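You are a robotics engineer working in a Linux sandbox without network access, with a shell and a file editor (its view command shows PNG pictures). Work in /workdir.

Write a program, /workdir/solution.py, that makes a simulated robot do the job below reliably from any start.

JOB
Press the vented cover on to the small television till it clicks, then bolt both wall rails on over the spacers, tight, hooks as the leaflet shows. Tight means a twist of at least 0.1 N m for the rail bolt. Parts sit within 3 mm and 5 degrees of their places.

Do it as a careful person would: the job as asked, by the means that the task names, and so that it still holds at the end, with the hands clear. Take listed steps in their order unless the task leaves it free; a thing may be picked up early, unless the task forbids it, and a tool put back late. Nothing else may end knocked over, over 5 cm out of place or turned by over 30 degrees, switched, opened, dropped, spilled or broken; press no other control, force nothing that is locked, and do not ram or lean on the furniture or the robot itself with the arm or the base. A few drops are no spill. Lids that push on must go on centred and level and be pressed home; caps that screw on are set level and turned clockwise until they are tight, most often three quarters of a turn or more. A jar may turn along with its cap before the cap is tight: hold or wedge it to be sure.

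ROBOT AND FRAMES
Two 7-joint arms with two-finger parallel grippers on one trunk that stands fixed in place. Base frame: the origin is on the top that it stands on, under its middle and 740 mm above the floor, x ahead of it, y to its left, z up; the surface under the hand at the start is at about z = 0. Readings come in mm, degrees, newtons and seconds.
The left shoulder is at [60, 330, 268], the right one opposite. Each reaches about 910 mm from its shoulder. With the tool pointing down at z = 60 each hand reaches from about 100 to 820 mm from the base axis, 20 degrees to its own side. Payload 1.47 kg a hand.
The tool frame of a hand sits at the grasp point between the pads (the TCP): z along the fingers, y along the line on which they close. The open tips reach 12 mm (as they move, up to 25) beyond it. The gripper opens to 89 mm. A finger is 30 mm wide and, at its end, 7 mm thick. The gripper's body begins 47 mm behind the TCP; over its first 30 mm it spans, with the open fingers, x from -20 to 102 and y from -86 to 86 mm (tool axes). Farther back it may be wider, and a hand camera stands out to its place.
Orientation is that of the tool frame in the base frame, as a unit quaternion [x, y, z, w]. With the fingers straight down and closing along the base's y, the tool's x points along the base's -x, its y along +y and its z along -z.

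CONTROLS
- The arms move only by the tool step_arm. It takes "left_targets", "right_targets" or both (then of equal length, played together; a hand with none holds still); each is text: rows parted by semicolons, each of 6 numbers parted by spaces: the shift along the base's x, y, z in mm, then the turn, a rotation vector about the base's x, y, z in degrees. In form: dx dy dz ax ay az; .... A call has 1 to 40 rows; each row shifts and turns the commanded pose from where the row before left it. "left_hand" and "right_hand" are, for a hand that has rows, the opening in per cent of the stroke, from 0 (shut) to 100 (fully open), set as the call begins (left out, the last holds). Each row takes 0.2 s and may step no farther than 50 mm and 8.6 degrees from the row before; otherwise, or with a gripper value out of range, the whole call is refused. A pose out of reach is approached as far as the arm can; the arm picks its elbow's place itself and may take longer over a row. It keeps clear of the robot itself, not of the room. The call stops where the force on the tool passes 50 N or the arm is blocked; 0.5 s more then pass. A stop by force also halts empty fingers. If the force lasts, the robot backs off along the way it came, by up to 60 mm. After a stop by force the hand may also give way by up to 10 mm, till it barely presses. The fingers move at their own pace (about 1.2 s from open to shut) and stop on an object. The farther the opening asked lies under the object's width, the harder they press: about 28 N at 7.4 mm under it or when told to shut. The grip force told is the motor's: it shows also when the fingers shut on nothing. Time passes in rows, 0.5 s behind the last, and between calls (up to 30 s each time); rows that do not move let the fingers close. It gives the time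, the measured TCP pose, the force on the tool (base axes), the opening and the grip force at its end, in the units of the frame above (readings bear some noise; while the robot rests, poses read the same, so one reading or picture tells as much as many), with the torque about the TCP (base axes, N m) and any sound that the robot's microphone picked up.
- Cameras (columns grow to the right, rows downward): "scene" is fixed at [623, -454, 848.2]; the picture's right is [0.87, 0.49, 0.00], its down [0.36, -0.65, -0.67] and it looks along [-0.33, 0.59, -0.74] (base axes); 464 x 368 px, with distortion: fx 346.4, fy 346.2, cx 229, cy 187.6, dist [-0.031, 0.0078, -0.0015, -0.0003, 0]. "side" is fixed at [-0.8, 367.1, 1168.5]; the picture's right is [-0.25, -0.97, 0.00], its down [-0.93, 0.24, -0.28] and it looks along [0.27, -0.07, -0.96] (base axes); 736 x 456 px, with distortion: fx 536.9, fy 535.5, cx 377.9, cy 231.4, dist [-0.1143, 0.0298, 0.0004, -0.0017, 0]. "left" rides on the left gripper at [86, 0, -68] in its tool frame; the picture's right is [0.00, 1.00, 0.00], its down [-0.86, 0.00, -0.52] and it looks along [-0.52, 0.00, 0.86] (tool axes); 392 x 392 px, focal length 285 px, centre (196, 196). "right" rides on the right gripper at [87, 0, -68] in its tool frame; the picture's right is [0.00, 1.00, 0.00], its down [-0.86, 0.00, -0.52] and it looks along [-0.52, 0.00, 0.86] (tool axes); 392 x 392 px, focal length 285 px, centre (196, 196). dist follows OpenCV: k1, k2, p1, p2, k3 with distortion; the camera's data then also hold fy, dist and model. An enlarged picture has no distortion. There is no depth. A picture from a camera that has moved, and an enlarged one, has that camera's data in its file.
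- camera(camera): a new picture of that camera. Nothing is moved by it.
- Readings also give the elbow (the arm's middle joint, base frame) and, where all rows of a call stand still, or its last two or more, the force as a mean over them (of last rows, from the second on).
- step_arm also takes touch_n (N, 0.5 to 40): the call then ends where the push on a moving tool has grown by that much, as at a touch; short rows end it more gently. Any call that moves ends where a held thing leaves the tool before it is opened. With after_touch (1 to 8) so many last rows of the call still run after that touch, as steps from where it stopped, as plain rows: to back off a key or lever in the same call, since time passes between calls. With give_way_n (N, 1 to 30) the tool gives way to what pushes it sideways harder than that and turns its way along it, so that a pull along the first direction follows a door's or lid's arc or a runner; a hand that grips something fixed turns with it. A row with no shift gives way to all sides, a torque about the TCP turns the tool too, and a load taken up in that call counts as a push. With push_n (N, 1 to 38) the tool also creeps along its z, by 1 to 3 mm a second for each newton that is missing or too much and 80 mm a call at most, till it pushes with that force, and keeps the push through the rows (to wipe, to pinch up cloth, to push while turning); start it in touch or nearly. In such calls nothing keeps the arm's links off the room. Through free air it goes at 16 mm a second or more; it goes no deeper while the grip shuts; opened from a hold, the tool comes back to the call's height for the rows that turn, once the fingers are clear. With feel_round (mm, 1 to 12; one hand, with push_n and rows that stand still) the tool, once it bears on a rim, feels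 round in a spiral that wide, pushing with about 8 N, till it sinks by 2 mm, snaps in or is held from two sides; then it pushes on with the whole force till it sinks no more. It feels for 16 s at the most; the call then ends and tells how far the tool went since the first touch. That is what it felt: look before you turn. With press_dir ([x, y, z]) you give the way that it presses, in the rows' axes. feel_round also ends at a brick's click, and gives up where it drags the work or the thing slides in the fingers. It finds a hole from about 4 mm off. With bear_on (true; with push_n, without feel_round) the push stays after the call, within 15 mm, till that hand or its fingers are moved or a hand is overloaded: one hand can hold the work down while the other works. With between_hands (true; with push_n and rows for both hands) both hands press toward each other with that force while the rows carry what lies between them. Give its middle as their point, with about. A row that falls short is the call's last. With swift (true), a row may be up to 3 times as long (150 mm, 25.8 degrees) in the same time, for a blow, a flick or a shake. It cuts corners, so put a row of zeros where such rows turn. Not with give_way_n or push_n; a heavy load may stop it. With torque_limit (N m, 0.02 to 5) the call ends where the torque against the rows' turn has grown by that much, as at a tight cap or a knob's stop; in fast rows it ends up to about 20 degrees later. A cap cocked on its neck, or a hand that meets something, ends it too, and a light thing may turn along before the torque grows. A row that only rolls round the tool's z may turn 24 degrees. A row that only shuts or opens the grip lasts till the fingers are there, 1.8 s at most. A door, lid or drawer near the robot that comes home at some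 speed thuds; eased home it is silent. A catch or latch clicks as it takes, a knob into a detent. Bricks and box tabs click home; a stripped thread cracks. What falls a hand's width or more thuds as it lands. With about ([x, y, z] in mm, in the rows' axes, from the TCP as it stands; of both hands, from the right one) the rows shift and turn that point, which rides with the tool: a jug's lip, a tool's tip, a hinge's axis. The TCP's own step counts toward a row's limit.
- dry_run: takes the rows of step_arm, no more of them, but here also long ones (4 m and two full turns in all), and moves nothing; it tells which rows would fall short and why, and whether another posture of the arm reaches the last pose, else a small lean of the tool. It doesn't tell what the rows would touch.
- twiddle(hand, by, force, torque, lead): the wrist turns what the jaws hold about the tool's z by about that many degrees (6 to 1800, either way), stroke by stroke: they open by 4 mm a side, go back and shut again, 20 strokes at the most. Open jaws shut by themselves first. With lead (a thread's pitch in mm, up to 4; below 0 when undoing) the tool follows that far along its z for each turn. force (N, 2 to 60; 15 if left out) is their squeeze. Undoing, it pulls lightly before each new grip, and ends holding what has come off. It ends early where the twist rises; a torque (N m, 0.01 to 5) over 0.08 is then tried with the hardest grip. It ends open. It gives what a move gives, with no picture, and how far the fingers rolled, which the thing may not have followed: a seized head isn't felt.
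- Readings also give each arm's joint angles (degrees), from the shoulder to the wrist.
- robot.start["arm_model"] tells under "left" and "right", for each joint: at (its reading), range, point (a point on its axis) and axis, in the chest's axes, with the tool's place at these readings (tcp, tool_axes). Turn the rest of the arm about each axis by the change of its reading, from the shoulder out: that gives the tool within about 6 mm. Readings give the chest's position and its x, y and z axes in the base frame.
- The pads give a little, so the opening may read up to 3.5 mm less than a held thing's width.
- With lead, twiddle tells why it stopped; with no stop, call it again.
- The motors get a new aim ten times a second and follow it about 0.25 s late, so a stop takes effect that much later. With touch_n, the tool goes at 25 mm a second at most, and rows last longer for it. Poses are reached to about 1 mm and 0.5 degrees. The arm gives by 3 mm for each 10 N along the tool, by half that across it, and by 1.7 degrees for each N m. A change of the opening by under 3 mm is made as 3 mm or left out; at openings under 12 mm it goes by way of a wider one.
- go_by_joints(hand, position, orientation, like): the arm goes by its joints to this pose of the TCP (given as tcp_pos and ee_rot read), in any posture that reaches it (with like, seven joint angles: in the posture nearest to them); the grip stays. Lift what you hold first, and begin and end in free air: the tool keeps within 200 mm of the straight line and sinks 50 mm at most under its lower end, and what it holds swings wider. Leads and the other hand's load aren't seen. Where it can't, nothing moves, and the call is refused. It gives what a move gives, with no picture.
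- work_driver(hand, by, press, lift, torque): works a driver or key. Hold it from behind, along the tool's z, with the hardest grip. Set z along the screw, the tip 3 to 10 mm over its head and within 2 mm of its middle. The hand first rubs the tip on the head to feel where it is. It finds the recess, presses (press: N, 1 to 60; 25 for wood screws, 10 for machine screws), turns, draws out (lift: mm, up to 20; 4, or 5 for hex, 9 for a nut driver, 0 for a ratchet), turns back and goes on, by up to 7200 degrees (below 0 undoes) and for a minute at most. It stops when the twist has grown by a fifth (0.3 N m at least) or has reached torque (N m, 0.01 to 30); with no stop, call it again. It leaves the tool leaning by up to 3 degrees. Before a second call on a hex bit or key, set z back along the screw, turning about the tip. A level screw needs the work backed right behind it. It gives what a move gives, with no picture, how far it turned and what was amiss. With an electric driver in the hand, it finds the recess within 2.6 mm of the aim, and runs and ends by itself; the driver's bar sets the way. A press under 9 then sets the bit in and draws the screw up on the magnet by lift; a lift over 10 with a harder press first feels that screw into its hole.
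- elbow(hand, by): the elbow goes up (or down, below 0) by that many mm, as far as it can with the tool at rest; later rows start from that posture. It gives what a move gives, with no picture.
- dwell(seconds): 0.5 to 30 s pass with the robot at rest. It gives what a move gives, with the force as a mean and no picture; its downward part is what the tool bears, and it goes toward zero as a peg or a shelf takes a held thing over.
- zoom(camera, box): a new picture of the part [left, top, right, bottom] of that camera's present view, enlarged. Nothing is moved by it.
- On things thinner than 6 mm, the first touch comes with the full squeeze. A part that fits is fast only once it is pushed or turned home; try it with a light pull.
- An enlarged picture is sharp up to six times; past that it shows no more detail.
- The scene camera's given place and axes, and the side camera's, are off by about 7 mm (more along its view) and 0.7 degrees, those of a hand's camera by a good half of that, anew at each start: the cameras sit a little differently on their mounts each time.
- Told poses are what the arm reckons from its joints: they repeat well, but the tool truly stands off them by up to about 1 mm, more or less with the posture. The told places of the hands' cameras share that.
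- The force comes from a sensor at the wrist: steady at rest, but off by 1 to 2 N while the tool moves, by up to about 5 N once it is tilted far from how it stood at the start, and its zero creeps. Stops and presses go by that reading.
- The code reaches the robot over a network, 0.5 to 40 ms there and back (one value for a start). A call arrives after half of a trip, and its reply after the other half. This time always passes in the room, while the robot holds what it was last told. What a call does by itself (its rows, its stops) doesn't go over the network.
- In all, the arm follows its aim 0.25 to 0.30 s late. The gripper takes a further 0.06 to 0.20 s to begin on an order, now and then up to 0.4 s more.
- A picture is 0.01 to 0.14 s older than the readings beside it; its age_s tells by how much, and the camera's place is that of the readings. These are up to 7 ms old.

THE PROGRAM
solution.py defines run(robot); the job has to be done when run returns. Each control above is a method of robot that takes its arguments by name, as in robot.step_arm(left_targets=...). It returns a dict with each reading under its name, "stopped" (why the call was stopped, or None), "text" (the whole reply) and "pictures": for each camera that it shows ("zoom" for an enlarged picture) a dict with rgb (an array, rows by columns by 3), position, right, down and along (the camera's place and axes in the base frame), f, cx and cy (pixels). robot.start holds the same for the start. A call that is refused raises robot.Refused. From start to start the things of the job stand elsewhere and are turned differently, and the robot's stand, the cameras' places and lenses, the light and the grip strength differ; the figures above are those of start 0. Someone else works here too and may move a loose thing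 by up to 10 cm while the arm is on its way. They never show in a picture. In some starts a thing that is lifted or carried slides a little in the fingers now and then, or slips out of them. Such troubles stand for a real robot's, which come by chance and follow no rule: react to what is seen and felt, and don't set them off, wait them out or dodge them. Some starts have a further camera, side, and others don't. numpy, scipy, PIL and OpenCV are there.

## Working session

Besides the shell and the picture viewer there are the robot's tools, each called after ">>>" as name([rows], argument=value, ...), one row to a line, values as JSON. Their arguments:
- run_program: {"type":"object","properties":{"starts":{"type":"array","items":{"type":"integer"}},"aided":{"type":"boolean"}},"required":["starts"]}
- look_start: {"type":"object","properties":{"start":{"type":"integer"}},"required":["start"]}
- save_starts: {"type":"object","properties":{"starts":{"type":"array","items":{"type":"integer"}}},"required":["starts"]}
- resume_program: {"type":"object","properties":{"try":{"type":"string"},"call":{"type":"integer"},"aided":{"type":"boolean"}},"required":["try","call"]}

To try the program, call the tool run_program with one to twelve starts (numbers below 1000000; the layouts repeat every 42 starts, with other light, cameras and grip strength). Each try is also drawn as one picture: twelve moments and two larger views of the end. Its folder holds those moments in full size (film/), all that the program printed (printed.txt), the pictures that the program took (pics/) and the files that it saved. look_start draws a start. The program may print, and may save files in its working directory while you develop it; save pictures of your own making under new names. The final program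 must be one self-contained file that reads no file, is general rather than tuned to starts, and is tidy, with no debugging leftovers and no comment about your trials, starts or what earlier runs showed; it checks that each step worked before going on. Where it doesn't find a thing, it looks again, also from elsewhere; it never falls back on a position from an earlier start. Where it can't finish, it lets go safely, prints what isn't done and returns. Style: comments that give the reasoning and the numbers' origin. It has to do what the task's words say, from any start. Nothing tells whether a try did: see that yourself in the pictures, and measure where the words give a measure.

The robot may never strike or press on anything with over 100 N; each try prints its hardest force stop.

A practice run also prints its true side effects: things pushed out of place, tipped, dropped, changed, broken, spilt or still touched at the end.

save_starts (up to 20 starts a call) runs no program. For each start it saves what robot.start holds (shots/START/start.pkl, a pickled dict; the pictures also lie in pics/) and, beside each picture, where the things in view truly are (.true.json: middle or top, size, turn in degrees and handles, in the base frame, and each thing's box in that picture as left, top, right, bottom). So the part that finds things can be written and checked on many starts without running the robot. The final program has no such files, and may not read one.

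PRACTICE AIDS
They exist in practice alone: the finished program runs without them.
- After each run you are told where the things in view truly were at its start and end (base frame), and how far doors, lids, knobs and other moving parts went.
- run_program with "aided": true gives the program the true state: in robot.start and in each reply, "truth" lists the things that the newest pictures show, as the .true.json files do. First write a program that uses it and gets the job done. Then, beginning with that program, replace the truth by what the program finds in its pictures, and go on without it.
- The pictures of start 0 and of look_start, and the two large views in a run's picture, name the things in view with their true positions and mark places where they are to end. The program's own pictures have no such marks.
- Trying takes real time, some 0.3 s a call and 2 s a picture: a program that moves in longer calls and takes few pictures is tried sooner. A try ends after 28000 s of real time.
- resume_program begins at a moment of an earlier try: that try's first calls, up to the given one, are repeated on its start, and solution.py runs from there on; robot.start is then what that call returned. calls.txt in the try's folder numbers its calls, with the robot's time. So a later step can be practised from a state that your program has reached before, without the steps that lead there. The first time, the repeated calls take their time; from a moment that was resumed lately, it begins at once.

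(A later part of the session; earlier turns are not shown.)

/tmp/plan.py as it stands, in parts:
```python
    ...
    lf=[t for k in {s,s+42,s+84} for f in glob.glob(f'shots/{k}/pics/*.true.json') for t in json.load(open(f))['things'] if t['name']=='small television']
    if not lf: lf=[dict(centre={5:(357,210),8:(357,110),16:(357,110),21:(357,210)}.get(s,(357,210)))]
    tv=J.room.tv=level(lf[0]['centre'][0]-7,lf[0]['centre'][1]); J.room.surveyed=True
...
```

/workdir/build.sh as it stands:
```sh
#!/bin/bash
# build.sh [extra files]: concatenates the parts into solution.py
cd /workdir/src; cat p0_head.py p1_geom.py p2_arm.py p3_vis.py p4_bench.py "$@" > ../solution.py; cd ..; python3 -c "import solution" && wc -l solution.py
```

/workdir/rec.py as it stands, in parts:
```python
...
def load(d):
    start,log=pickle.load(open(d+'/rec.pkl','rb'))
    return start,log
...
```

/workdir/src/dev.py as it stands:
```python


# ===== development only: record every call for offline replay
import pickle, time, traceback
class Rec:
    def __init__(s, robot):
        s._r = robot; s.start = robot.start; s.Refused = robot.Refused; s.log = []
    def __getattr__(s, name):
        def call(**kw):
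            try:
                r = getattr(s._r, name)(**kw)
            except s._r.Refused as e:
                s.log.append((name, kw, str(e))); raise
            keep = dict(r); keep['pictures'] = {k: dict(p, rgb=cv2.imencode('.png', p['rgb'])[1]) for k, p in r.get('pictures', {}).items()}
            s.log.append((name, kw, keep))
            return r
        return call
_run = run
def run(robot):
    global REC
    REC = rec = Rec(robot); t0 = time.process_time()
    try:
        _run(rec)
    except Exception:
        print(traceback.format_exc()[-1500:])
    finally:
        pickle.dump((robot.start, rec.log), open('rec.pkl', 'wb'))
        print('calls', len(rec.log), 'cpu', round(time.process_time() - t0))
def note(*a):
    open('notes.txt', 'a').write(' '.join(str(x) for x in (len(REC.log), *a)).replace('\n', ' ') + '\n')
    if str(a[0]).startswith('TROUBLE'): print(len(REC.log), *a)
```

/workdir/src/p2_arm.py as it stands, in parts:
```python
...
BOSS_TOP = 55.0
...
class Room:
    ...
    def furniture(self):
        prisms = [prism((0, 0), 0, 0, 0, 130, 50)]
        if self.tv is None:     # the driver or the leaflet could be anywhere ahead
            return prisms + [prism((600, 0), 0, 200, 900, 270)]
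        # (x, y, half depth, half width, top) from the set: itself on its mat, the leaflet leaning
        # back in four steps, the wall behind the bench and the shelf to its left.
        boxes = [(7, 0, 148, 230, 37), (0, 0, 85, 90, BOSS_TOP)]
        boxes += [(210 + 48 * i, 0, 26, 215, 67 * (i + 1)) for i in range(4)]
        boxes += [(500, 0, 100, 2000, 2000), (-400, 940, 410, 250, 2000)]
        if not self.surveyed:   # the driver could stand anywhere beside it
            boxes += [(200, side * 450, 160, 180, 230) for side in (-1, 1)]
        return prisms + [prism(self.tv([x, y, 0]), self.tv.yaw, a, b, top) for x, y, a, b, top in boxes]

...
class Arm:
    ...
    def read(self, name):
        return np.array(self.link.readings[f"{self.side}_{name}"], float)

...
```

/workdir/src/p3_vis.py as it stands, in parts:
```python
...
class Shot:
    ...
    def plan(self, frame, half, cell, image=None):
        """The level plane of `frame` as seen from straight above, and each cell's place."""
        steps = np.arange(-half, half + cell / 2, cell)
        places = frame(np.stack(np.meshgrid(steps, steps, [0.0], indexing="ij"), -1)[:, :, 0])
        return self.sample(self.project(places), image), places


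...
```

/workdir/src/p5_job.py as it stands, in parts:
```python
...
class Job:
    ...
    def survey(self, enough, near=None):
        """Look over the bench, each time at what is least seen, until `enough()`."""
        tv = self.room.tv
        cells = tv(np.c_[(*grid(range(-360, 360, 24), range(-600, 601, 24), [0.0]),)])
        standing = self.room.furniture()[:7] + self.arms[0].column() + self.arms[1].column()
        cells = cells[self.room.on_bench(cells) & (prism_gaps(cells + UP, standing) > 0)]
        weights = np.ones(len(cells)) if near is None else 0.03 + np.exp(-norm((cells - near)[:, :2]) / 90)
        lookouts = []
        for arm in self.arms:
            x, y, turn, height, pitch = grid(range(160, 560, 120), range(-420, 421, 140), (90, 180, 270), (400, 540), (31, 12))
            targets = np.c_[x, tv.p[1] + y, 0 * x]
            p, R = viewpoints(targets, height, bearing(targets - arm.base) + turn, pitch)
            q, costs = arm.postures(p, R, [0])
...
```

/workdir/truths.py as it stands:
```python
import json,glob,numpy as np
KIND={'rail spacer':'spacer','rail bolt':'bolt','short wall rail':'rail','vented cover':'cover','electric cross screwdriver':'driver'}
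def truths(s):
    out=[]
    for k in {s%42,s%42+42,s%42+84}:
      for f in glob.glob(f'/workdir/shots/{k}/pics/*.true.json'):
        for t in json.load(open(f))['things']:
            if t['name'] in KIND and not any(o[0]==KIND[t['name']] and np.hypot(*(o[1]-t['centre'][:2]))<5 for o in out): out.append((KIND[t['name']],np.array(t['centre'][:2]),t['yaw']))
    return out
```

View /workdir/v/a.png

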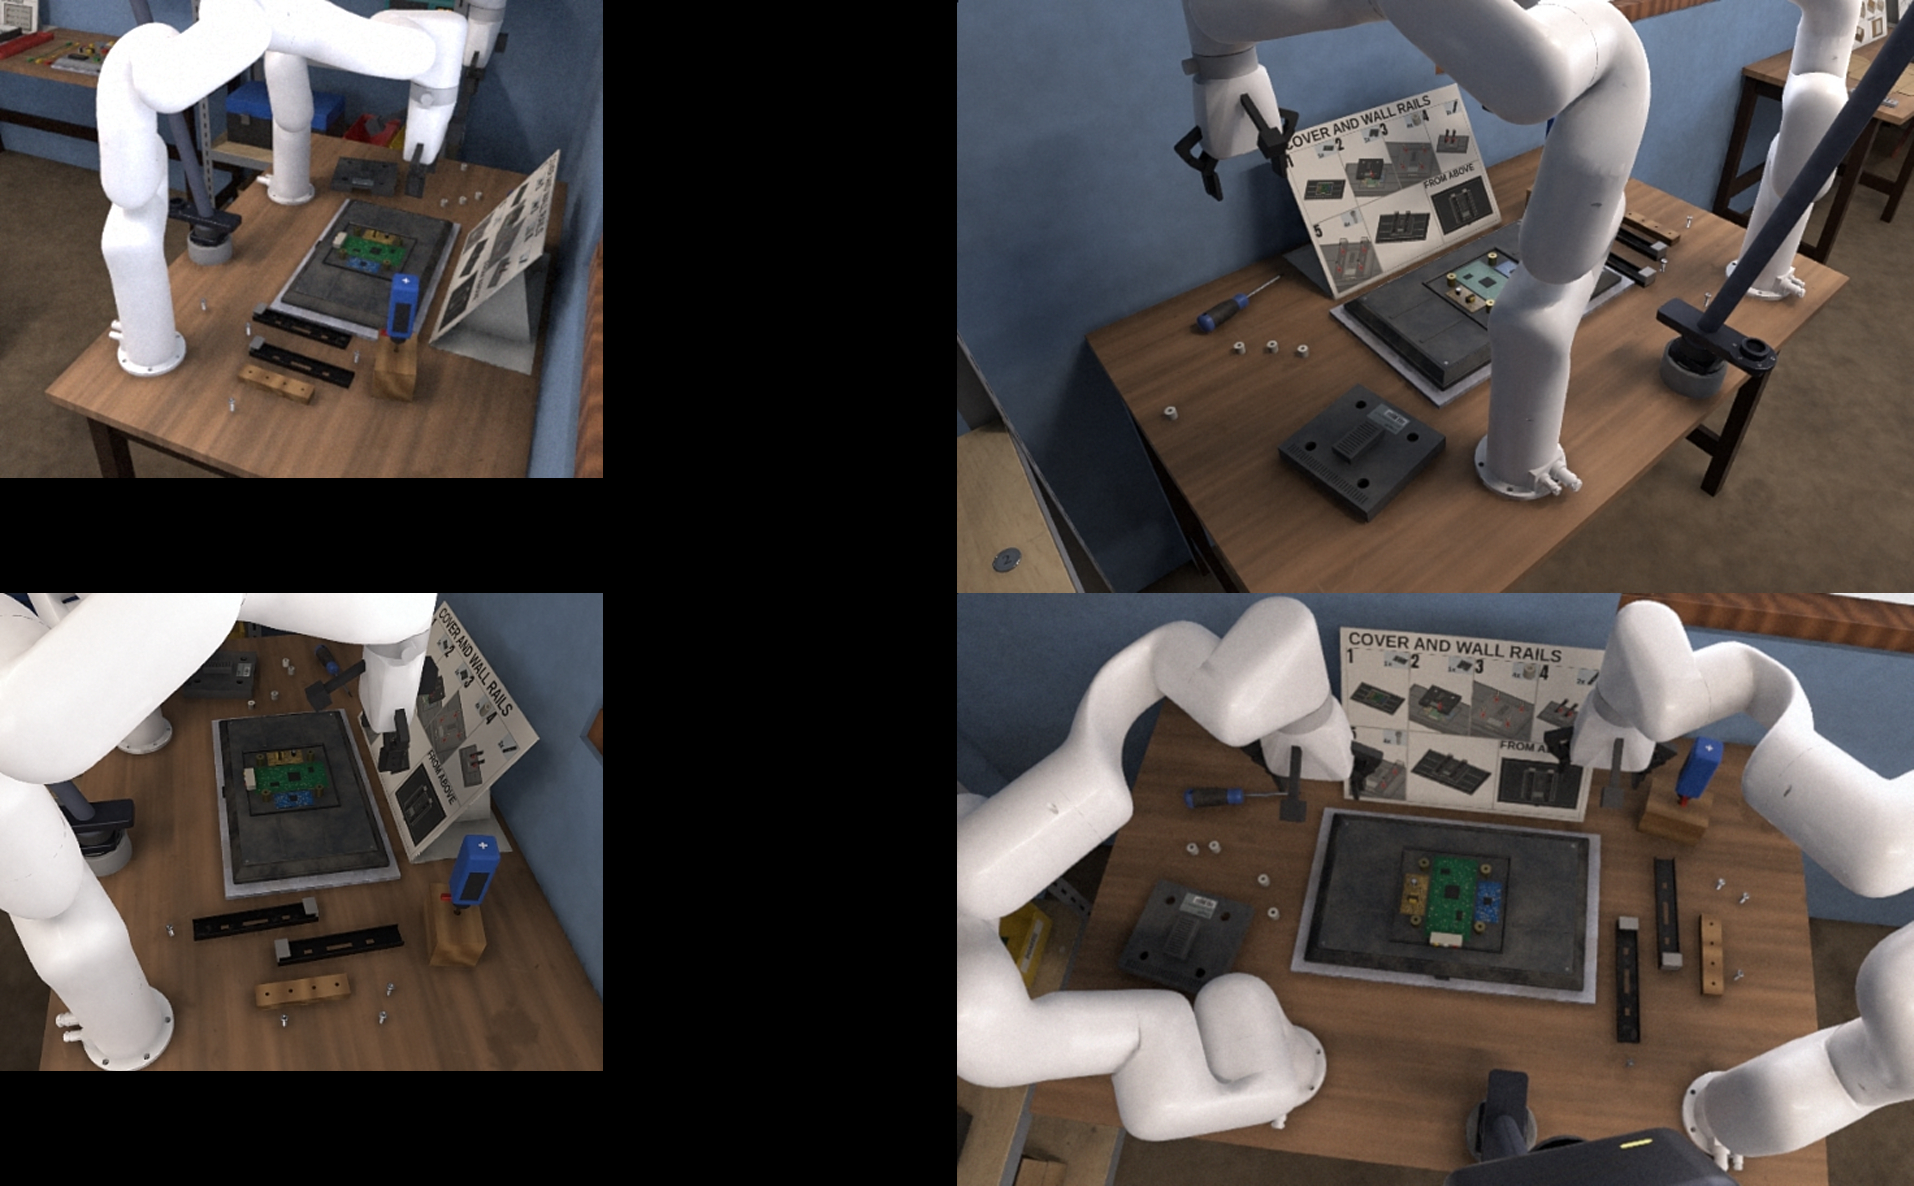

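```bash
cd /workdir; python3 - <<'E'
p='src/p2_arm.py'; s=open(p).read()
s=s.replace("""        # (x, y, half depth, half width, top) from the set: itself on its mat, the leaflet leaning
        # back in four steps, the wall behind the bench and the shelf to its left.
        boxes = [(7, 0, 148, 230, 37), (0, 0, 85, 90, BOSS_TOP)]""","""        # (x, y, half depth, half width, top) from the set: its mat, itself, its bay, the leaflet
        # leaning back in four steps, the wall behind the bench and the shelf to its left.
        boxes = [(7, 0, 148, 230, 10), (7, 0, 136, 217, 36), (0, 0, 85, 90, BOSS_TOP)]""")
open(p,'w').write(s)
p='src/p5_job.py'; s=open(p).read()
s=s.replace("self.room.furniture()[:7]","self.room.furniture()[:8]")
open(p,'w').write(s)
p='/tmp/plan.py'; s=open(p).read()
s=s.replace("{5:(357,210),8:(357,110),16:(357,110),21:(357,210)}","{5:(357,210),8:(357,110),16:(357,110),19:(357,110),21:(357,210)}")
open(p,'w').write(s)
E
./build.sh p5_job.py; python3 /tmp/plan.py "[16,19]"; ./build.sh p5_job.py dev.py
```

```text
1440 solution.py
16 2.7
19 2.9
1471 solution.py
```

>>> run_program(starts=[3,14,18])

```text
start 3: the program ran to its end; ended at 691 s after 537 calls; force stops 0; side effects: none; picture: runs/015_start3/film.png
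truly, at the start (base frame, mm): rail spacer middle [438.0, 248.0, 7.0], turned 95.0 degrees; rail spacer middle [379.0, 316.0, 7.0], turned 42.0 degrees; rail spacer middle [543.0, 353.0, 7.0], turned 90.0 degrees; short wall rail middle [316.0, -484.0, 13.0], turned -87.0 degrees; short wall rail middle [357.0, -546.0, 13.0], turned 86.0 degrees; vented cover middle [192.0, 155.0, 19.0], turned 18.0 degrees; rail bolt middle [165.0, -531.0, 13.0], turned -178.0 degrees; rail bolt middle [410.0, -601.0, 13.0], turned -112.0 degrees; rail bolt middle [460.0, -608.0, 13.0], turned -19.0 degrees; leaflet middle [631.0, -190.0, 133.0], turned -90.0 degrees; cross screwdriver middle [523.0, 169.0, 15.0], turned -105.0 degrees; small television middle [357.0, -190.0, 33.0], turned -90.0 degrees
truly, at the end (base frame, mm): rail spacer middle [291.0, -145.0, 62.0], turned 51.0 degrees; rail spacer middle [291.0, -244.0, 62.0], turned -18.0 degrees; rail spacer middle [391.0, -143.0, 62.0], turned 42.0 degrees; short wall rail middle [342.0, -244.0, 82.0], turned -89.0 degrees; short wall rail middle [343.0, -143.0, 82.0], turned -89.0 degrees; vented cover middle [341.0, -194.0, 56.0], turned -90.0 degrees; rail bolt middle [391.0, -143.0, 67.0], turned 132.0 degrees; coin middle [120.0, 602.0, 209.0], turned -90.0 degrees
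truly, parts that move: way bar (green end pushed in: it drives in; red: o slides from -5 (shut) to 5 (open) mm: 5 at the start, 5 to 5 on the way, 5 at the end; electric cross screwdriver shaft turns from 0 (shut) to 360 (open) degrees: 0 at the start, -9363.4 to 0 on the way, -9363.4 at the end
calls 537 cpu 34

start 14: the program ran to its end; ended at 68 s after 59 calls; force stops 0; side effects: none; picture: runs/015_start14/film.png
truly, at the start (base frame, mm): rail spacer middle [431.0, 581.0, 7.0], turned -37.0 degrees; rail spacer middle [424.0, 435.0, 7.0], turned 98.0 degrees; rail spacer middle [456.0, 673.0, 7.0], turned 22.0 degrees; rail spacer middle [60.0, 224.0, 7.0], turned -85.0 degrees; short wall rail middle [310.0, -187.0, 13.0], turned -91.0 degrees; short wall rail middle [385.0, -360.0, 13.0], turned 106.0 degrees; vented cover middle [210.0, 524.0, 19.0], turned -107.0 degrees; rail bolt middle [109.0, -125.0, 13.0], turned 136.0 degrees; rail bolt middle [281.0, -250.0, 13.0], turned -112.0 degrees; rail bolt middle [158.0, -265.0, 13.0], turned 170.0 degrees; rail bolt middle [187.0, -270.0, 13.0], turned -61.0 degrees; leaflet middle [581.0, 110.0, 133.0], turned -90.0 degrees; electric cross screwdriver middle [468.0, -214.0, 159.0], turned -85.0 degrees; small television middle [307.0, 110.0, 33.0], turned -90.0 degrees; way bar (green end pushed in: it drives in; red: o middle [463.0, -214.0, 108.0], slid to 5.0 (shut -5.0, open 5.0); cross screwdriver middle [538.0, 463.0, 15.0], turned -100.0 degrees
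truly, at the end (base frame, mm): rail spacer middle [431.0, 581.0, 7.0], turned -37.0 degrees; rail spacer middle [424.0, 435.0, 7.0], turned 98.0 degrees; rail spacer middle [456.0, 673.0, 7.0], turned 22.0 degrees; rail spacer middle [60.0, 224.0, 7.0], turned -85.0 degrees; short wall rail middle [310.0, -187.0, 13.0], turned -91.0 degrees; short wall rail middle [385.0, -360.0, 13.0], turned 106.0 degrees; vented cover middle [210.0, 524.0, 19.0], turned -107.0 degrees; rail bolt middle [109.0, -125.0, 13.0], turned 136.0 degrees; rail bolt middle [281.0, -250.0, 13.0], turned -112.0 degrees; rail bolt middle [158.0, -265.0, 13.0], turned 170.0 degrees; rail bolt middle [187.0, -270.0, 13.0], turned -61.0 degrees; electric cross screwdriver middle [468.0, -214.0, 159.0], turned -85.0 degrees; way bar (green end pushed in: it drives in; red: o middle [463.0, -214.0, 108.0], slid to 5.0 (shut -5.0, open 5.0); electric cross screwdriver shaft middle [468.0, -214.0, 55.0], turned to 0.0 degrees (shut 0.0, open 360.0)
truly, parts that move: way bar (green end pushed in: it drives in; red: o slides from -5 (shut) to 5 (open) mm: 5 at the start, 5 to 5 on the way, 5 at the end; electric cross screwdriver shaft turns from 0 (shut) to 360 (open) degrees: 0 at the start, 0 to 0 on the way, 0 at the end
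Not done: go_by_joints was refused: it found no way there; nothing moved
calls 59 cpu 5

start 18: the program ran to its end; ended at 104 s after 97 calls; force stops 0; side effects: none; picture: runs/015_start18/film.png
truly, at the start (base frame, mm): rail spacer middle [480.0, 278.0, 7.0], turned -81.0 degrees; rail spacer middle [153.0, -14.0, 7.0], turned 104.0 degrees; rail spacer middle [483.0, 343.0, 7.0], turned 88.0 degrees; rail spacer middle [469.0, 232.0, 7.0], turned -82.0 degrees; short wall rail middle [118.0, -546.0, 13.0], turned 56.0 degrees; short wall rail middle [154.0, -161.0, 13.0], turned -161.0 degrees; vented cover middle [269.0, 366.0, 19.0], turned 105.0 degrees; rail bolt middle [431.0, -384.0, 13.0], turned -116.0 degrees; rail bolt middle [413.0, -450.0, 13.0], turned 142.0 degrees; rail bolt middle [337.0, -400.0, 13.0], turned 44.0 degrees; rail bolt middle [538.0, -532.0, 13.0], turned 34.0 degrees; leaflet middle [631.0, -90.0, 133.0], turned -90.0 degrees; small television middle [357.0, -90.0, 33.0], turned -90.0 degrees; electric cross screwdriver middle [550.0, -442.0, 159.0], turned -94.0 degrees; cross screwdriver middle [551.0, 241.0, 15.0], turned -76.0 degrees; way bar (green end pushed in: it drives in; red: o middle [546.0, -442.0, 108.0], slid to 5.0 (shut -5.0, open 5.0)
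truly, at the end (base frame, mm): rail spacer middle [480.0, 278.0, 7.0], turned -81.0 degrees; rail spacer middle [153.0, -14.0, 7.0], turned 104.0 degrees; rail spacer middle [483.0, 343.0, 7.0], turned 88.0 degrees; rail spacer middle [469.0, 232.0, 7.0], turned -82.0 degrees; short wall rail middle [118.0, -546.0, 13.0], turned 56.0 degrees; short wall rail middle [154.0, -161.0, 13.0], turned -161.0 degrees; vented cover middle [269.0, 366.0, 19.0], turned 105.0 degrees; rail bolt middle [431.0, -384.0, 13.0], turned -116.0 degrees; rail bolt middle [413.0, -450.0, 13.0], turned 142.0 degrees; rail bolt middle [337.0, -400.0, 13.0], turned 44.0 degrees; rail bolt middle [538.0, -532.0, 13.0], turned 34.0 degrees; leaflet middle [631.0, -90.0, 133.0], turned -90.0 degrees; small television middle [357.0, -90.0, 33.0], turned -90.0 degrees
truly, parts that move: way bar (green end pushed in: it drives in; red: o slides from -5 (shut) to 5 (open) mm: 5 at the start, 5 to 5 on the way, 5 at the end; electric cross screwdriver shaft turns from 0 (shut) to 360 (open) degrees: 0 at the start, 0 to 0 on the way, 0 at the end
Not done: go_by_joints was refused: it found no way there; nothing moved
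calls 97 cpu 15
```

```bash
cd /workdir; cut -c1-330 runs/015_start3/notes.txt; tail -3 runs/015_start14/calls.txt | cut -c1-400; tail -3 runs/015_start18/calls.txt | cut -c1-400
```

```text
26 cal right 32 [ 350.3 -190.3    0. ] 0.1
45 cal left 32 [ 350.3 -190.7    0. ] 0.17
51 survey left [324. 327. 426.] {'cover': 1, 'spacer': 2, 'rail': 0, 'bolt': 0, 'driver': 0, 'bolt block': 0, 'other': 0}
57 survey left [ 268. -295.  437.] {'cover': 1, 'spacer': 2, 'rail': 2, 'bolt': 2, 'driver': 0, 'bolt block': 1, 'other': 0}
62 survey left [487.  29. 426.] {'cover': 1, 'spacer': 2, 'rail': 2, 'bolt': 2, 'driver': 0, 'bolt block': 1, 'other': 0}
68 survey right [ 257. -581.  437.] {'cover': 1, 'spacer': 2, 'rail': 2, 'bolt': 2, 'driver': 0, 'bolt block': 1, 'other': 0}
73 survey right [ 222. -557.  426.] {'cover': 1, 'spacer': 2, 'rail': 2, 'bolt': 2, 'driver': 0, 'bolt block': 1, 'other': 0}
78 survey right [ 488. -591.  437.] {'cover': 1, 'spacer': 2, 'rail': 2, 'bolt': 2, 'driver': 1, 'bolt block': 1, 'other': 0}
84 survey right [381. 196. 437.] {'cover': 1, 'spacer': 2, 'rail': 2, 'bolt': 2, 'driver': 1, 'bolt block': 1, 'other': 0}
90 survey right [186. 193. 424.] {'cover': 1, 'spacer': 2, 'rail': 2, 'bolt': 2, 'driver': 1, 'bolt block': 1, 'other': 0}
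97 survey right [ 196. -711.  425.] {'cover': 1, 'spacer': 2, 'rail': 2, 'bolt': 2, 'driver': 1, 'bolt block': 1, 'other': 0}
104 survey right [265. 193. 437.] {'cover': 1, 'spacer': 2, 'rail': 2, 'bolt': 2, 'driver': 1, 'bolt block': 1, 'other': 0}
110 survey right [ 489. -571.  425.] {'cover': 1, 'spacer': 2, 'rail': 2, 'bolt': 2, 'driver': 1, 'bolt block': 1, 'other': 0}
116 survey right [482.  22. 425.] {'cover': 1, 'spacer': 2, 'rail': 2, 'bolt': 2, 'driver': 1, 'bolt block': 1, 'other': 0}
122 survey right [151.  52. 437.] {'cover': 1, 'spacer': 2, 'rail': 2, 'bolt': 2, 'driver': 1, 'bolt block': 1, 'other': 0}
128 survey right [495. 200. 437.] {'cover': 1, 'spacer': 2, 'rail': 2, 'bolt': 2, 'driver': 1, 'bolt block': 1, 'other': 0}
131 measure cover 1.0 [ 0.2 -0.3  0. ]
133 measure cover 0.88 [-0.2 -0.4  0. ]
140 grip cover right 36.0 [ 0.1 -0.  -0.1] 0
151 cover touch 0.5000178207961383
152 press 10 {} [ 350.5 -190.3   86.2] []
153 press 32 {} [ 350.2 -190.1   84.7] ['heard: snap']
153 cover -1.0991747698842005 True
162 measure spacer 1.0 [-0.1 -0.4  0. ]
164 measure spacer 1.0 [0.1 0.2 0. ]
171 grip spacer left 16.0 [ 0.9 -0.2  0.5] 0
179 bore [-0.   0.2  0. ] 1.0 0.19
185 spacer touch 0.2
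188 bore [-0.4 -0.2  0. ] 1.0 0.5
192 measure spacer 1.0 [-0.5  0.5  0. ]
194 measure spacer 1.0 [ 0.3 -0.4  0. ]
197 grip spacer left 16.0 [ 0.1 -0.1 -0.3] 0
207 bore [0. 0. 0.] 1.0 0.2
209 spacer touch 0.2
212 bore [ 0.2 -0.3  0. ] 0.82 0.5
216 measure spacer 1.0 [-0.5  0.3  0. ]
218 measure spacer 1.0 [ 0.4 -0.7  0. ]
225 grip spacer left 15.7 [-0.1 -0.4 -0.2] 0
233 bore [0.  0.1 0. ] 1.0 0.19
235 spacer touch 4.0
236 press 6 {'feel_round': 3} [ 301.6 -140.3   86.3] ['the left tool went since the first touch: [0.7, -0.1, -3.8]', 'stopped in row 4 (left hand): it sank and bears again, or is held from two sides; the commanded pose is now the measured one']
236 spacer felt 0.1
239 bore [ 0.3 -0.6  0. ] 0.93 0.53
243 measure spacer 1.0 [0.  0.7 0. ]
245 measure spacer 1.0 [ 0.2 -0.7  0. ]
251 grip spacer left 15.7 [0.1 0.9 0.2] 0
259 bore [-0.1  0.1  0. ] 1.0 0.58
261 spacer touch 4.5
262 press 6 {'feel_round': 3} [ 401.3 -141.2   85.9] ['the left tool went since the first touch: [1.6, 0.1, -4.1]', 'stopped in row 4 (left hand): it sank and bears again, or is held from two sides; the commanded pose is now the measured one']
262 spacer felt 0.1
265 bore [ 0.5 -0.6  0. ] 1.0 0.47
270 measure rail 0.98 [ 0.  -0.1  0. ]
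272 measure rail 0.92 [-0.2 -0.   0. ]
278 grip rail right 34.0 [ 1.  -0.2  0.6] 0
291 bore [0.9 0.5 0. ] 0.78 0.28
292 rail touch 5.5
296 bore [0.8 0.2 0. ] 0.88 0.61
297 bore [0.7 0.6 0. ] 0.88 0.81
301 measure rail 1.01 [-0.5 -0.8  0. ]
303 measure rail 1.0 [-0.9 -0.2  0. ]
310 grip rail right 34.0 [-0.7 -0.2 -0.1] 0
322 bore [ 0.4 -0.5  0. ] 0.68 0.12
323 rail touch 0.5
327 bore [-0.4  0.4  0. ] 1.0 0.61
328 bore [ 0.3 -0.1  0. ] 0.72 0.66
331 measure bolt 0.91 [ 0.3 -1.1  0. ]
333 measure bolt 0.88 [-0.1  0.8  0. ]
337 grip bolt right 10.8 [0.1 0.1 0.1] 0
344 bore [-0.1 -3.9  0. ] 0.17 0.11
349 bolt touch 11.2
350 bolt down 2.1
357 measure bolt 0.71 [-0.3  1.   0. ]
359 measure bolt 0.7 [0.1 0.  0. ]
362 grip bolt right 10.8 [ 0.3 -0.5 -0.1] 10
370 bore [ 0.5 -0.2  0. ] 0.8 0.42
376 bolt touch 10.9
377 bolt down 0.1
384 measure bolt 0.76 [-0.2  0.5  0. ]
386 measure bolt 0.71 [-0.2 -0.   0. ]
392 grip bolt right 10.8 [-0.7 -0.1 -0.3] 0
404 bore [ 1. -0.  0.] 0.85 0.61
409 bolt touch 11.4
410 bolt down 1.5
418 measure bolt 0.78 [0.6 0.4 0. ]
420 measure bolt 0.71 [0.2 0.4 0. ]
426 grip bolt right 10.8 [-0.9  0.2  0.4] 0
439 bore [0.9 0.8 0. ] 0.85 0.43
445 bolt touch 11.0
446 bolt down 2.2
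451 measure driver 1 [-0.4 -0.1  0. ]
453 measure driver 1 [-0.1  0.2  0. ]
460 grip driver right 41.9 [-0.4  0.3 -0.3] 0
473 drive 0.0 -6.2 ['heard: click', 'turned: 0.0', 'stopped: the twist has grown']
486 drive 0.0 -6.1 ['heard: click', 'turned: 0.0', 'stopped: the twist has grown']
502 drive 0.0 -1.2 ['heard: click', 'turned: 0.0', 'stopped: the twist has grown']
518 drive 0.0 0.0 ['turned: 0.0', 'stopped: the bit has found no recess']
534 home 6.7012939217553935
56 66.3 s zoom
57 66.3 s zoom
58 66.3 s zoom
94 97.5 s zoom
95 101.5 s go_by_joints
96 104.0 s go_by_joints
```

View /workdir/runs/015_start3/film.png

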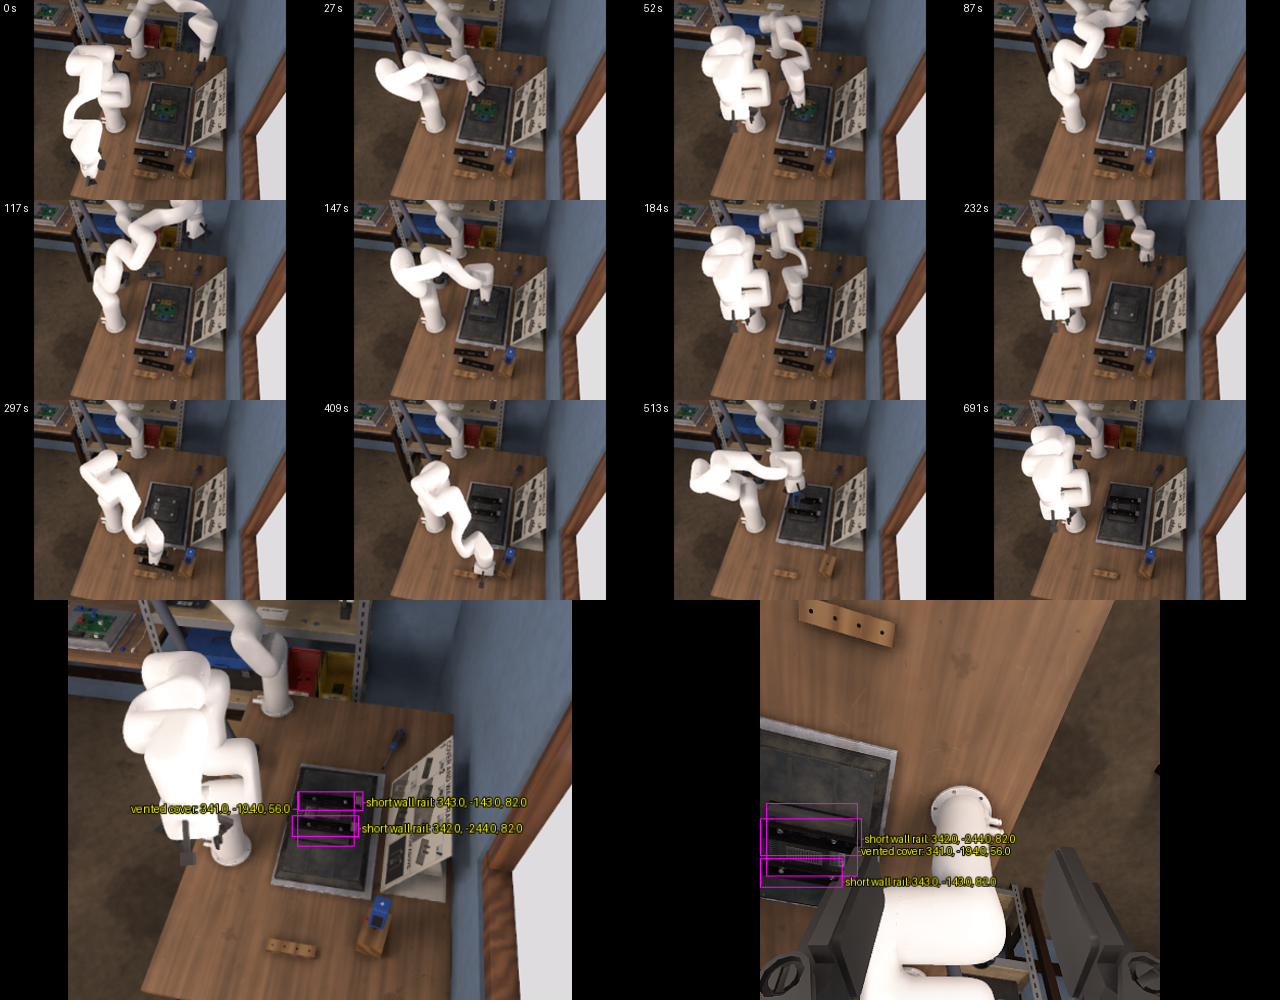

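```bash
cd /workdir; cat > log.py <<'E'
import sys,numpy as np
from rec import load
st,log=load(sys.argv[1]); a,b=int(sys.argv[2]),int(sys.argv[3])
for i,(n,kw,r) in enumerate(log,1):
    if not a<=i<=b: continue
    if isinstance(r,str): print(i,n,{k:np.round(v,1).tolist() if isinstance(v,list) else v for k,v in kw.items()},'REFUSED',r); continue
    if n=='zoom':
        if len(sys.argv)>4: print(i,'zoom',kw['box'])
        continue
    side=kw.get('hand') or ('left' if 'left_targets' in kw else 'right')
    o={k:v for k,v in kw.items() if not k.endswith('targets') and k not in('hand','position','orientation','like','press_dir')}
    t=kw.get(side+'_targets'); tot=np.array([x.split() for x in t.split(';')],float).sum(0).round(1)[:3].tolist() if t else ''
    ex=[l for l in r['text'].split('\n') if not l.startswith(('left','right','chest','time'))]
    print(i,n[:4],side[0],tot,*[f'{k}={v if not isinstance(v,float) else round(v,1)}' for k,v in o.items()],'t',round(r['time']),'p',np.round(r[side+'_tcp_pos'],1).tolist(),'F',np.round(r[side+'_ft_force'],1).tolist(),'o',r[side+'_opening'],*[e[:110] for e in ex])
E
python3 log.py runs/015_start3 460 537; python3 rec.py runs/015_start3 5 0.7 "range(460,537)"
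```

```text
460 step r [0.0, 0.0, 0.0] right_hand=0.0 t 483 p [527.0, -541.1, 187.0] F [-0.7, -0.4, 1.0] o 41.9
462 step r [0.0, 0.0, 110.0] t 484 p [526.6, -540.5, 296.5] F [-0.3, -0.5, -2.5] o 41.9
464 go_b r  t 487 p [300.8, -240.3, 285.7] F [-0.6, -0.3, -2.3] o 41.9
467 step r [0.0, 0.0, -20.0] t 488 p [301.3, -241.2, 266.0] F [-0.5, -0.5, -2.3] o 41.9
468 step r [-0.4, 0.5, 0.0] t 489 p [301.1, -240.2, 265.7] F [-0.4, -0.5, -2.4] o 41.9
469 step r [-0.2, -0.3, 0.2] t 490 p [301.1, -240.3, 265.8] F [-0.5, -0.5, -2.4] o 41.9
470 step r [-0.2, -0.2, 0.2] t 490 p [300.0, -240.5, 266.8] F [-0.4, -0.5, -2.4] o 41.9
471 step r [0.6, -0.1, -0.6] t 492 p [301.1, -240.2, 265.5] F [-0.4, -0.5, -2.3] o 41.9
473 work r  by=3600 press=12 lift=4 t 513 p [298.2, -239.0, 254.8] F [0.1, -0.6, -4.7] o 41.9 heard: click turned: 0.0 stopped: the twist has grown
474 step r [2.6, -1.6, 31.2] t 514 p [300.5, -240.0, 287.1] F [-0.2, -0.7, -2.4] o 41.9
475 step r [0.2, -0.5, -0.9] t 515 p [300.7, -240.8, 286.0] F [-0.4, -0.6, -2.2] o 41.9
477 go_b r  t 517 p [400.7, -240.5, 286.1] F [0.1, -0.5, -2.5] o 41.9
480 step r [0.0, 0.0, -20.0] t 518 p [400.2, -240.5, 265.9] F [0.0, -0.6, -2.4] o 41.9
481 step r [0.5, -0.1, 0.1] t 519 p [401.2, -240.5, 265.8] F [0.1, -0.6, -2.4] o 41.9
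482 step r [-0.3, -0.1, 0.2] t 520 p [401.1, -240.5, 265.8] F [-0.1, -0.6, -2.2] o 41.9
483 step r [-0.2, -0.1, 0.2] t 521 p [399.9, -240.7, 266.7] F [0.2, -0.5, -2.2] o 41.9
484 step r [0.7, 0.1, -0.6] t 522 p [401.0, -240.5, 265.8] F [-0.2, -0.6, -2.3] o 41.9
486 work r  by=3600 press=12 lift=4 t 549 p [399.8, -240.7, 254.9] F [0.2, -0.6, -4.9] o 41.9 heard: click turned: 0.0 stopped: the twist has grown
487 step r [1.0, 0.1, 31.1] t 550 p [401.8, -240.2, 287.1] F [-0.2, -0.6, -2.4] o 41.9
488 step r [-0.8, -0.3, -0.9] t 552 p [401.6, -240.4, 285.8] F [-0.1, -0.6, -2.7] o 41.9
489 step r [-0.6, -0.1, 0.2] t 552 p [400.4, -240.4, 286.0] F [0.0, -0.6, -2.7] o 41.9
490 step r [0.3, -0.1, 0.0] t 553 p [400.4, -240.4, 286.0] F [-0.1, -0.7, -2.6] o 41.9
491 step r [0.3, -0.1, 0.0] t 554 p [400.4, -240.4, 286.0] F [-0.1, -0.7, -2.5] o 41.9
493 go_b r  t 556 p [300.5, -140.5, 286.0] F [0.1, -0.4, -2.1] o 41.9
496 step r [0.0, 0.0, -20.0] t 556 p [300.6, -140.7, 266.1] F [-0.1, -0.4, -2.0] o 41.9
497 step r [0.1, 0.3, -0.1] t 558 p [300.6, -140.7, 266.1] F [-0.1, -0.6, -2.2] o 41.9
498 step r [0.1, 0.3, -0.1] t 558 p [301.1, -139.5, 266.3] F [-1.4, -1.0, -0.1] o 41.9
499 step r [-0.3, -0.7, -0.2] t 559 p [301.2, -140.5, 266.1] F [-1.4, -0.6, 0.6] o 41.9
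500 step r [-0.4, 0.1, -0.1] t 560 p [301.1, -140.5, 266.0] F [-1.4, -0.4, 0.5] o 41.9
502 work r  by=3600 press=12 lift=4 t 585 p [301.2, -140.1, 259.8] F [0.1, -0.3, -4.9] o 41.9 heard: click turned: 0.0 stopped: the twist has grown
503 step r [-0.5, -0.2, 26.2] t 586 p [300.4, -141.6, 287.4] F [-0.3, -0.6, -2.5] o 41.9
504 step r [0.2, 1.0, -1.1] t 587 p [300.0, -140.3, 285.7] F [-0.2, -0.6, -2.4] o 41.9
505 step r [0.6, -0.0, 0.2] t 588 p [301.1, -140.2, 285.5] F [-0.3, -0.4, -2.4] o 41.9
506 step r [-0.3, -0.1, 0.4] t 588 p [301.2, -140.2, 286.7] F [-0.2, -0.5, -2.6] o 41.9
507 step r [-0.4, -0.1, -0.6] t 589 p [300.0, -140.3, 285.4] F [-0.3, -0.6, -2.5] o 41.9
509 go_b r  t 591 p [400.3, -141.2, 285.7] F [-0.3, -0.7, -2.5] o 41.9
512 step r [0.0, 0.0, -20.0] t 592 p [399.8, -141.1, 266.5] F [0.0, -0.4, -2.4] o 41.9
513 step r [0.7, 0.6, -0.4] t 593 p [400.4, -140.2, 266.2] F [-0.1, -0.6, -2.3] o 41.9
514 step r [0.2, -0.1, -0.2] t 594 p [400.3, -140.3, 266.1] F [-0.1, -0.4, -2.4] o 41.9
515 step r [0.3, -0.0, -0.1] t 595 p [400.4, -140.0, 264.9] F [-0.2, -0.5, -2.3] o 41.9
516 step r [0.2, -0.3, 0.9] t 596 p [401.3, -140.2, 265.6] F [-0.3, -0.5, -2.3] o 41.9
518 work r  by=3600 press=12 lift=4 t 669 p [403.2, -138.5, 261.0] F [-0.3, -0.4, -2.4] o 41.9 turned: 0.0 stopped: the bit has found no recess
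519 step r [-2.5, -1.8, 25.0] t 670 p [401.4, -140.3, 285.9] F [-0.4, -0.5, -2.5] o 41.9
520 step r [-0.6, -0.0, 0.1] t 670 p [401.3, -140.3, 285.7] F [-0.4, -0.4, -2.6] o 41.9
521 step r [-0.5, -0.0, 0.2] t 672 p [400.2, -140.3, 286.5] F [-0.1, -0.5, -2.6] o 41.9
522 step r [0.4, -0.0, -0.4] t 672 p [400.2, -140.3, 286.5] F [-0.2, -0.5, -2.4] o 41.9
523 step r [0.4, -0.0, -0.4] t 673 p [401.2, -140.3, 285.7] F [-0.3, -0.3, -2.5] o 41.9
525 go_b r  t 674 p [401.0, -140.6, 335.5] F [-0.2, -0.5, -2.7] o 41.9
526 go_b r  t 677 p [527.5, -540.3, 281.9] F [0.0, -0.5, -2.5] o 41.9
529 step r [0.0, 0.0, -25.0] t 679 p [528.0, -541.5, 258.0] F [-0.3, -0.4, -2.3] o 41.9
530 step r [-0.8, 0.3, -0.8] t 680 p [526.8, -540.7, 256.6] F [-0.3, -0.7, -2.4] o 41.9
531 step r [0.2, -0.3, 0.3] t 680 p [526.8, -540.7, 256.6] F [-0.3, -0.6, -2.5] o 41.9
532 step r [0.2, -0.3, 0.3] t 682 p [527.3, -541.3, 257.4] F [-0.3, -0.6, -2.6] o 41.9
533 step r [-0.2, 0.2, -0.3] t 682 p [527.0, -541.3, 256.0] F [-0.3, -0.7, -2.5] o 41.9
534 step r [0.0, 0.0, -71.0] touch_n=5 t 686 p [527.0, -541.6, 193.7] F [0.0, -0.1, -1.7] o 41.9 stopped in row 16 (right hand): the force on the tool changed by as much as was asked; the commanded pose now 
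535 step r [0.0, 0.0, 0.0] right_hand=72.1 t 687 p [528.0, -541.5, 193.8] F [-0.2, -0.4, 0.4] o 64.4
536 step r [0.0, 0.0, 80.0] t 689 p [527.5, -541.6, 274.1] F [0.1, -0.4, 0.5] o 64.4
537 go_b r  t 691 p [124.3, -571.1, 449.7] F [-0.1, -0.5, 0.5] o 64.4
20
```

View /workdir/v/a.png

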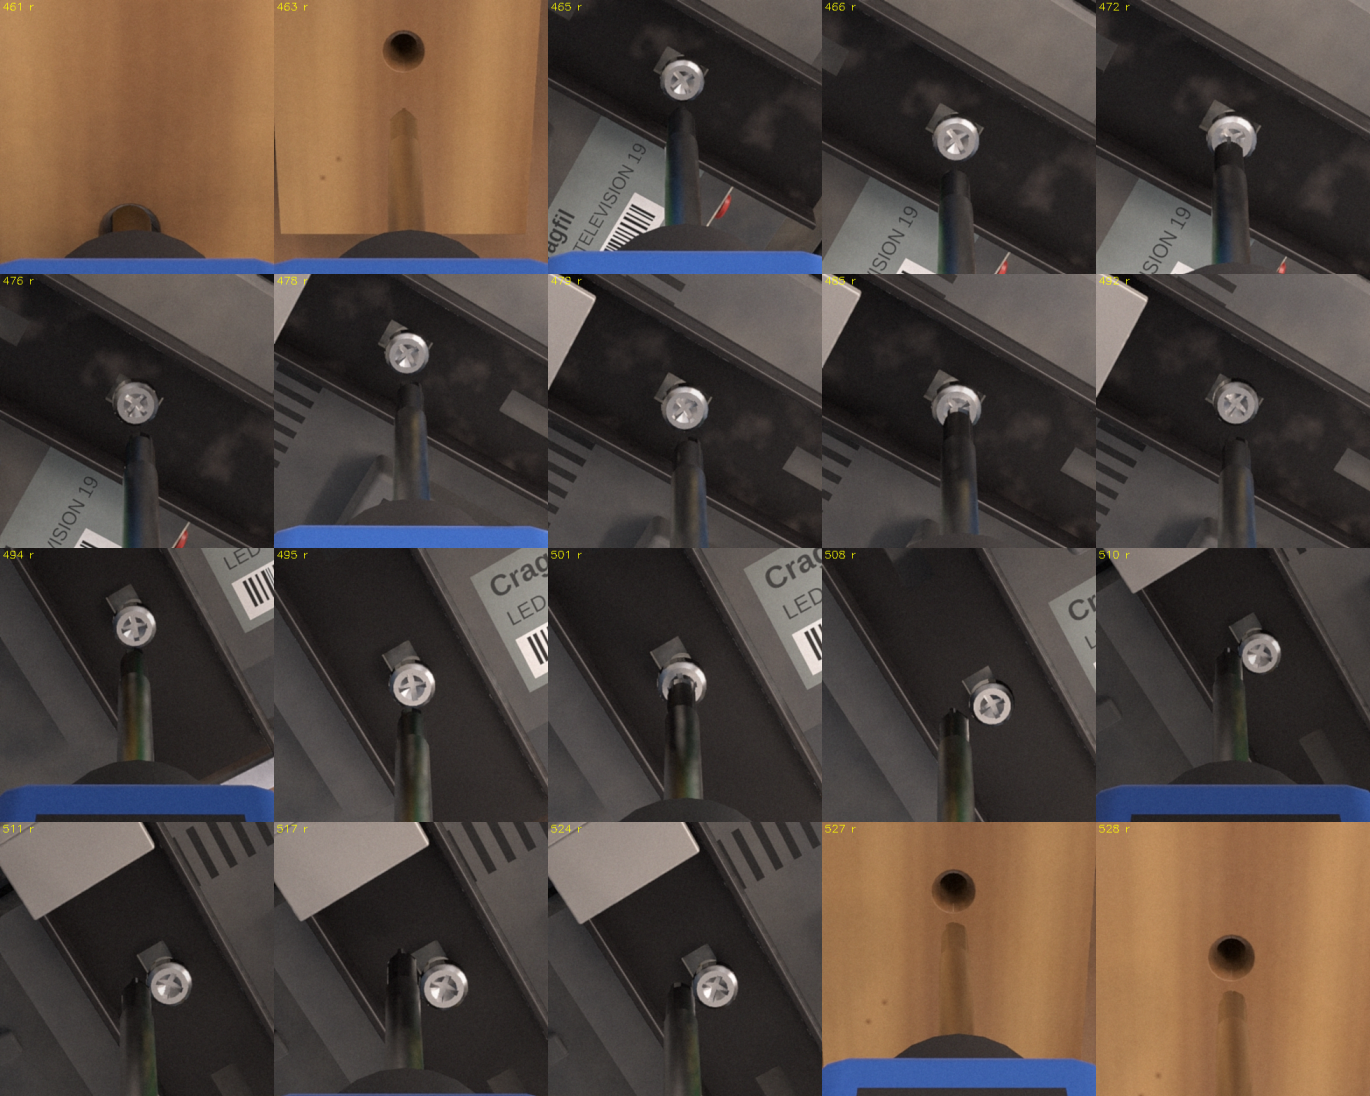

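```bash
cd /workdir; python3 log.py runs/015_start3 344 353; python3 log.py runs/015_start3 404 413;  python3 rec.py runs/015_start3 6 0.6 "range(328,450)"
```

```text
345 step r [0.0, 0.0, -15.0] t 360 p [299.8, -240.4, 116.7] F [-0.2, -0.4, 0.7] o 10.8
346 step r [0.5, -0.3, -0.3] t 360 p [301.0, -241.5, 116.4] F [-0.1, -0.5, 0.6] o 10.8
347 step r [-0.4, 0.6, -0.1] t 361 p [300.7, -240.5, 115.3] F [-0.1, -0.5, 0.9] o 10.8
348 step r [-0.2, -0.2, 0.8] t 362 p [300.4, -240.6, 116.8] F [-0.1, -0.3, 0.4] o 10.8
349 step r [0.0, 0.0, -8.0] touch_n=2.5 t 365 p [300.3, -240.5, 108.5] F [-0.3, -0.3, 0.7] o 10.8
350 step r [0.0, 0.0, -12.2] touch_n=4 t 367 p [300.5, -240.6, 99.4] F [-0.5, -0.3, 1.0] o 10.8 stopped in row 8 (right hand): the force on the tool changed by as much as was asked; the commanded pose now l
351 step r [0.0, 0.0, 0.0] right_hand=15.8 t 368 p [300.5, -240.6, 99.5] F [-0.4, -0.1, 1.1] o 13.7
352 step r [0.0, 0.0, 40.0] t 369 p [300.4, -240.7, 139.0] F [-0.2, -0.4, 0.6] o 13.7
405 step r [0.5, -0.4, -14.4] t 420 p [300.7, -139.7, 117.0] F [-0.3, -0.3, 0.5] o 10.8
406 step r [0.4, -0.2, -0.2] t 421 p [302.1, -140.7, 117.0] F [-0.3, -0.5, 0.6] o 10.8
407 step r [-0.7, 0.6, -0.2] t 422 p [300.9, -140.1, 115.9] F [-0.3, -0.5, 0.7] o 10.8
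408 step r [0.3, 0.1, 0.6] t 423 p [301.0, -139.9, 116.9] F [-0.4, -0.7, 0.5] o 10.8
409 step r [0.0, 0.0, -8.0] touch_n=2.5 t 426 p [301.0, -139.7, 109.1] F [-0.3, -0.3, 0.8] o 10.8
410 step r [0.0, 0.0, -12.4] touch_n=4 t 428 p [301.4, -139.5, 99.2] F [-0.5, -0.3, 1.1] o 10.8 stopped in row 7 (right hand): the force on the tool changed by as much as was asked; the commanded pose now l
411 step r [0.0, 0.0, 0.0] right_hand=15.8 t 428 p [301.4, -139.6, 99.3] F [-0.4, -1.1, 1.2] o 13.7
412 step r [0.0, 0.0, 40.0] t 430 p [301.4, -139.8, 138.9] F [-0.5, -0.4, 0.6] o 14.4
33
```

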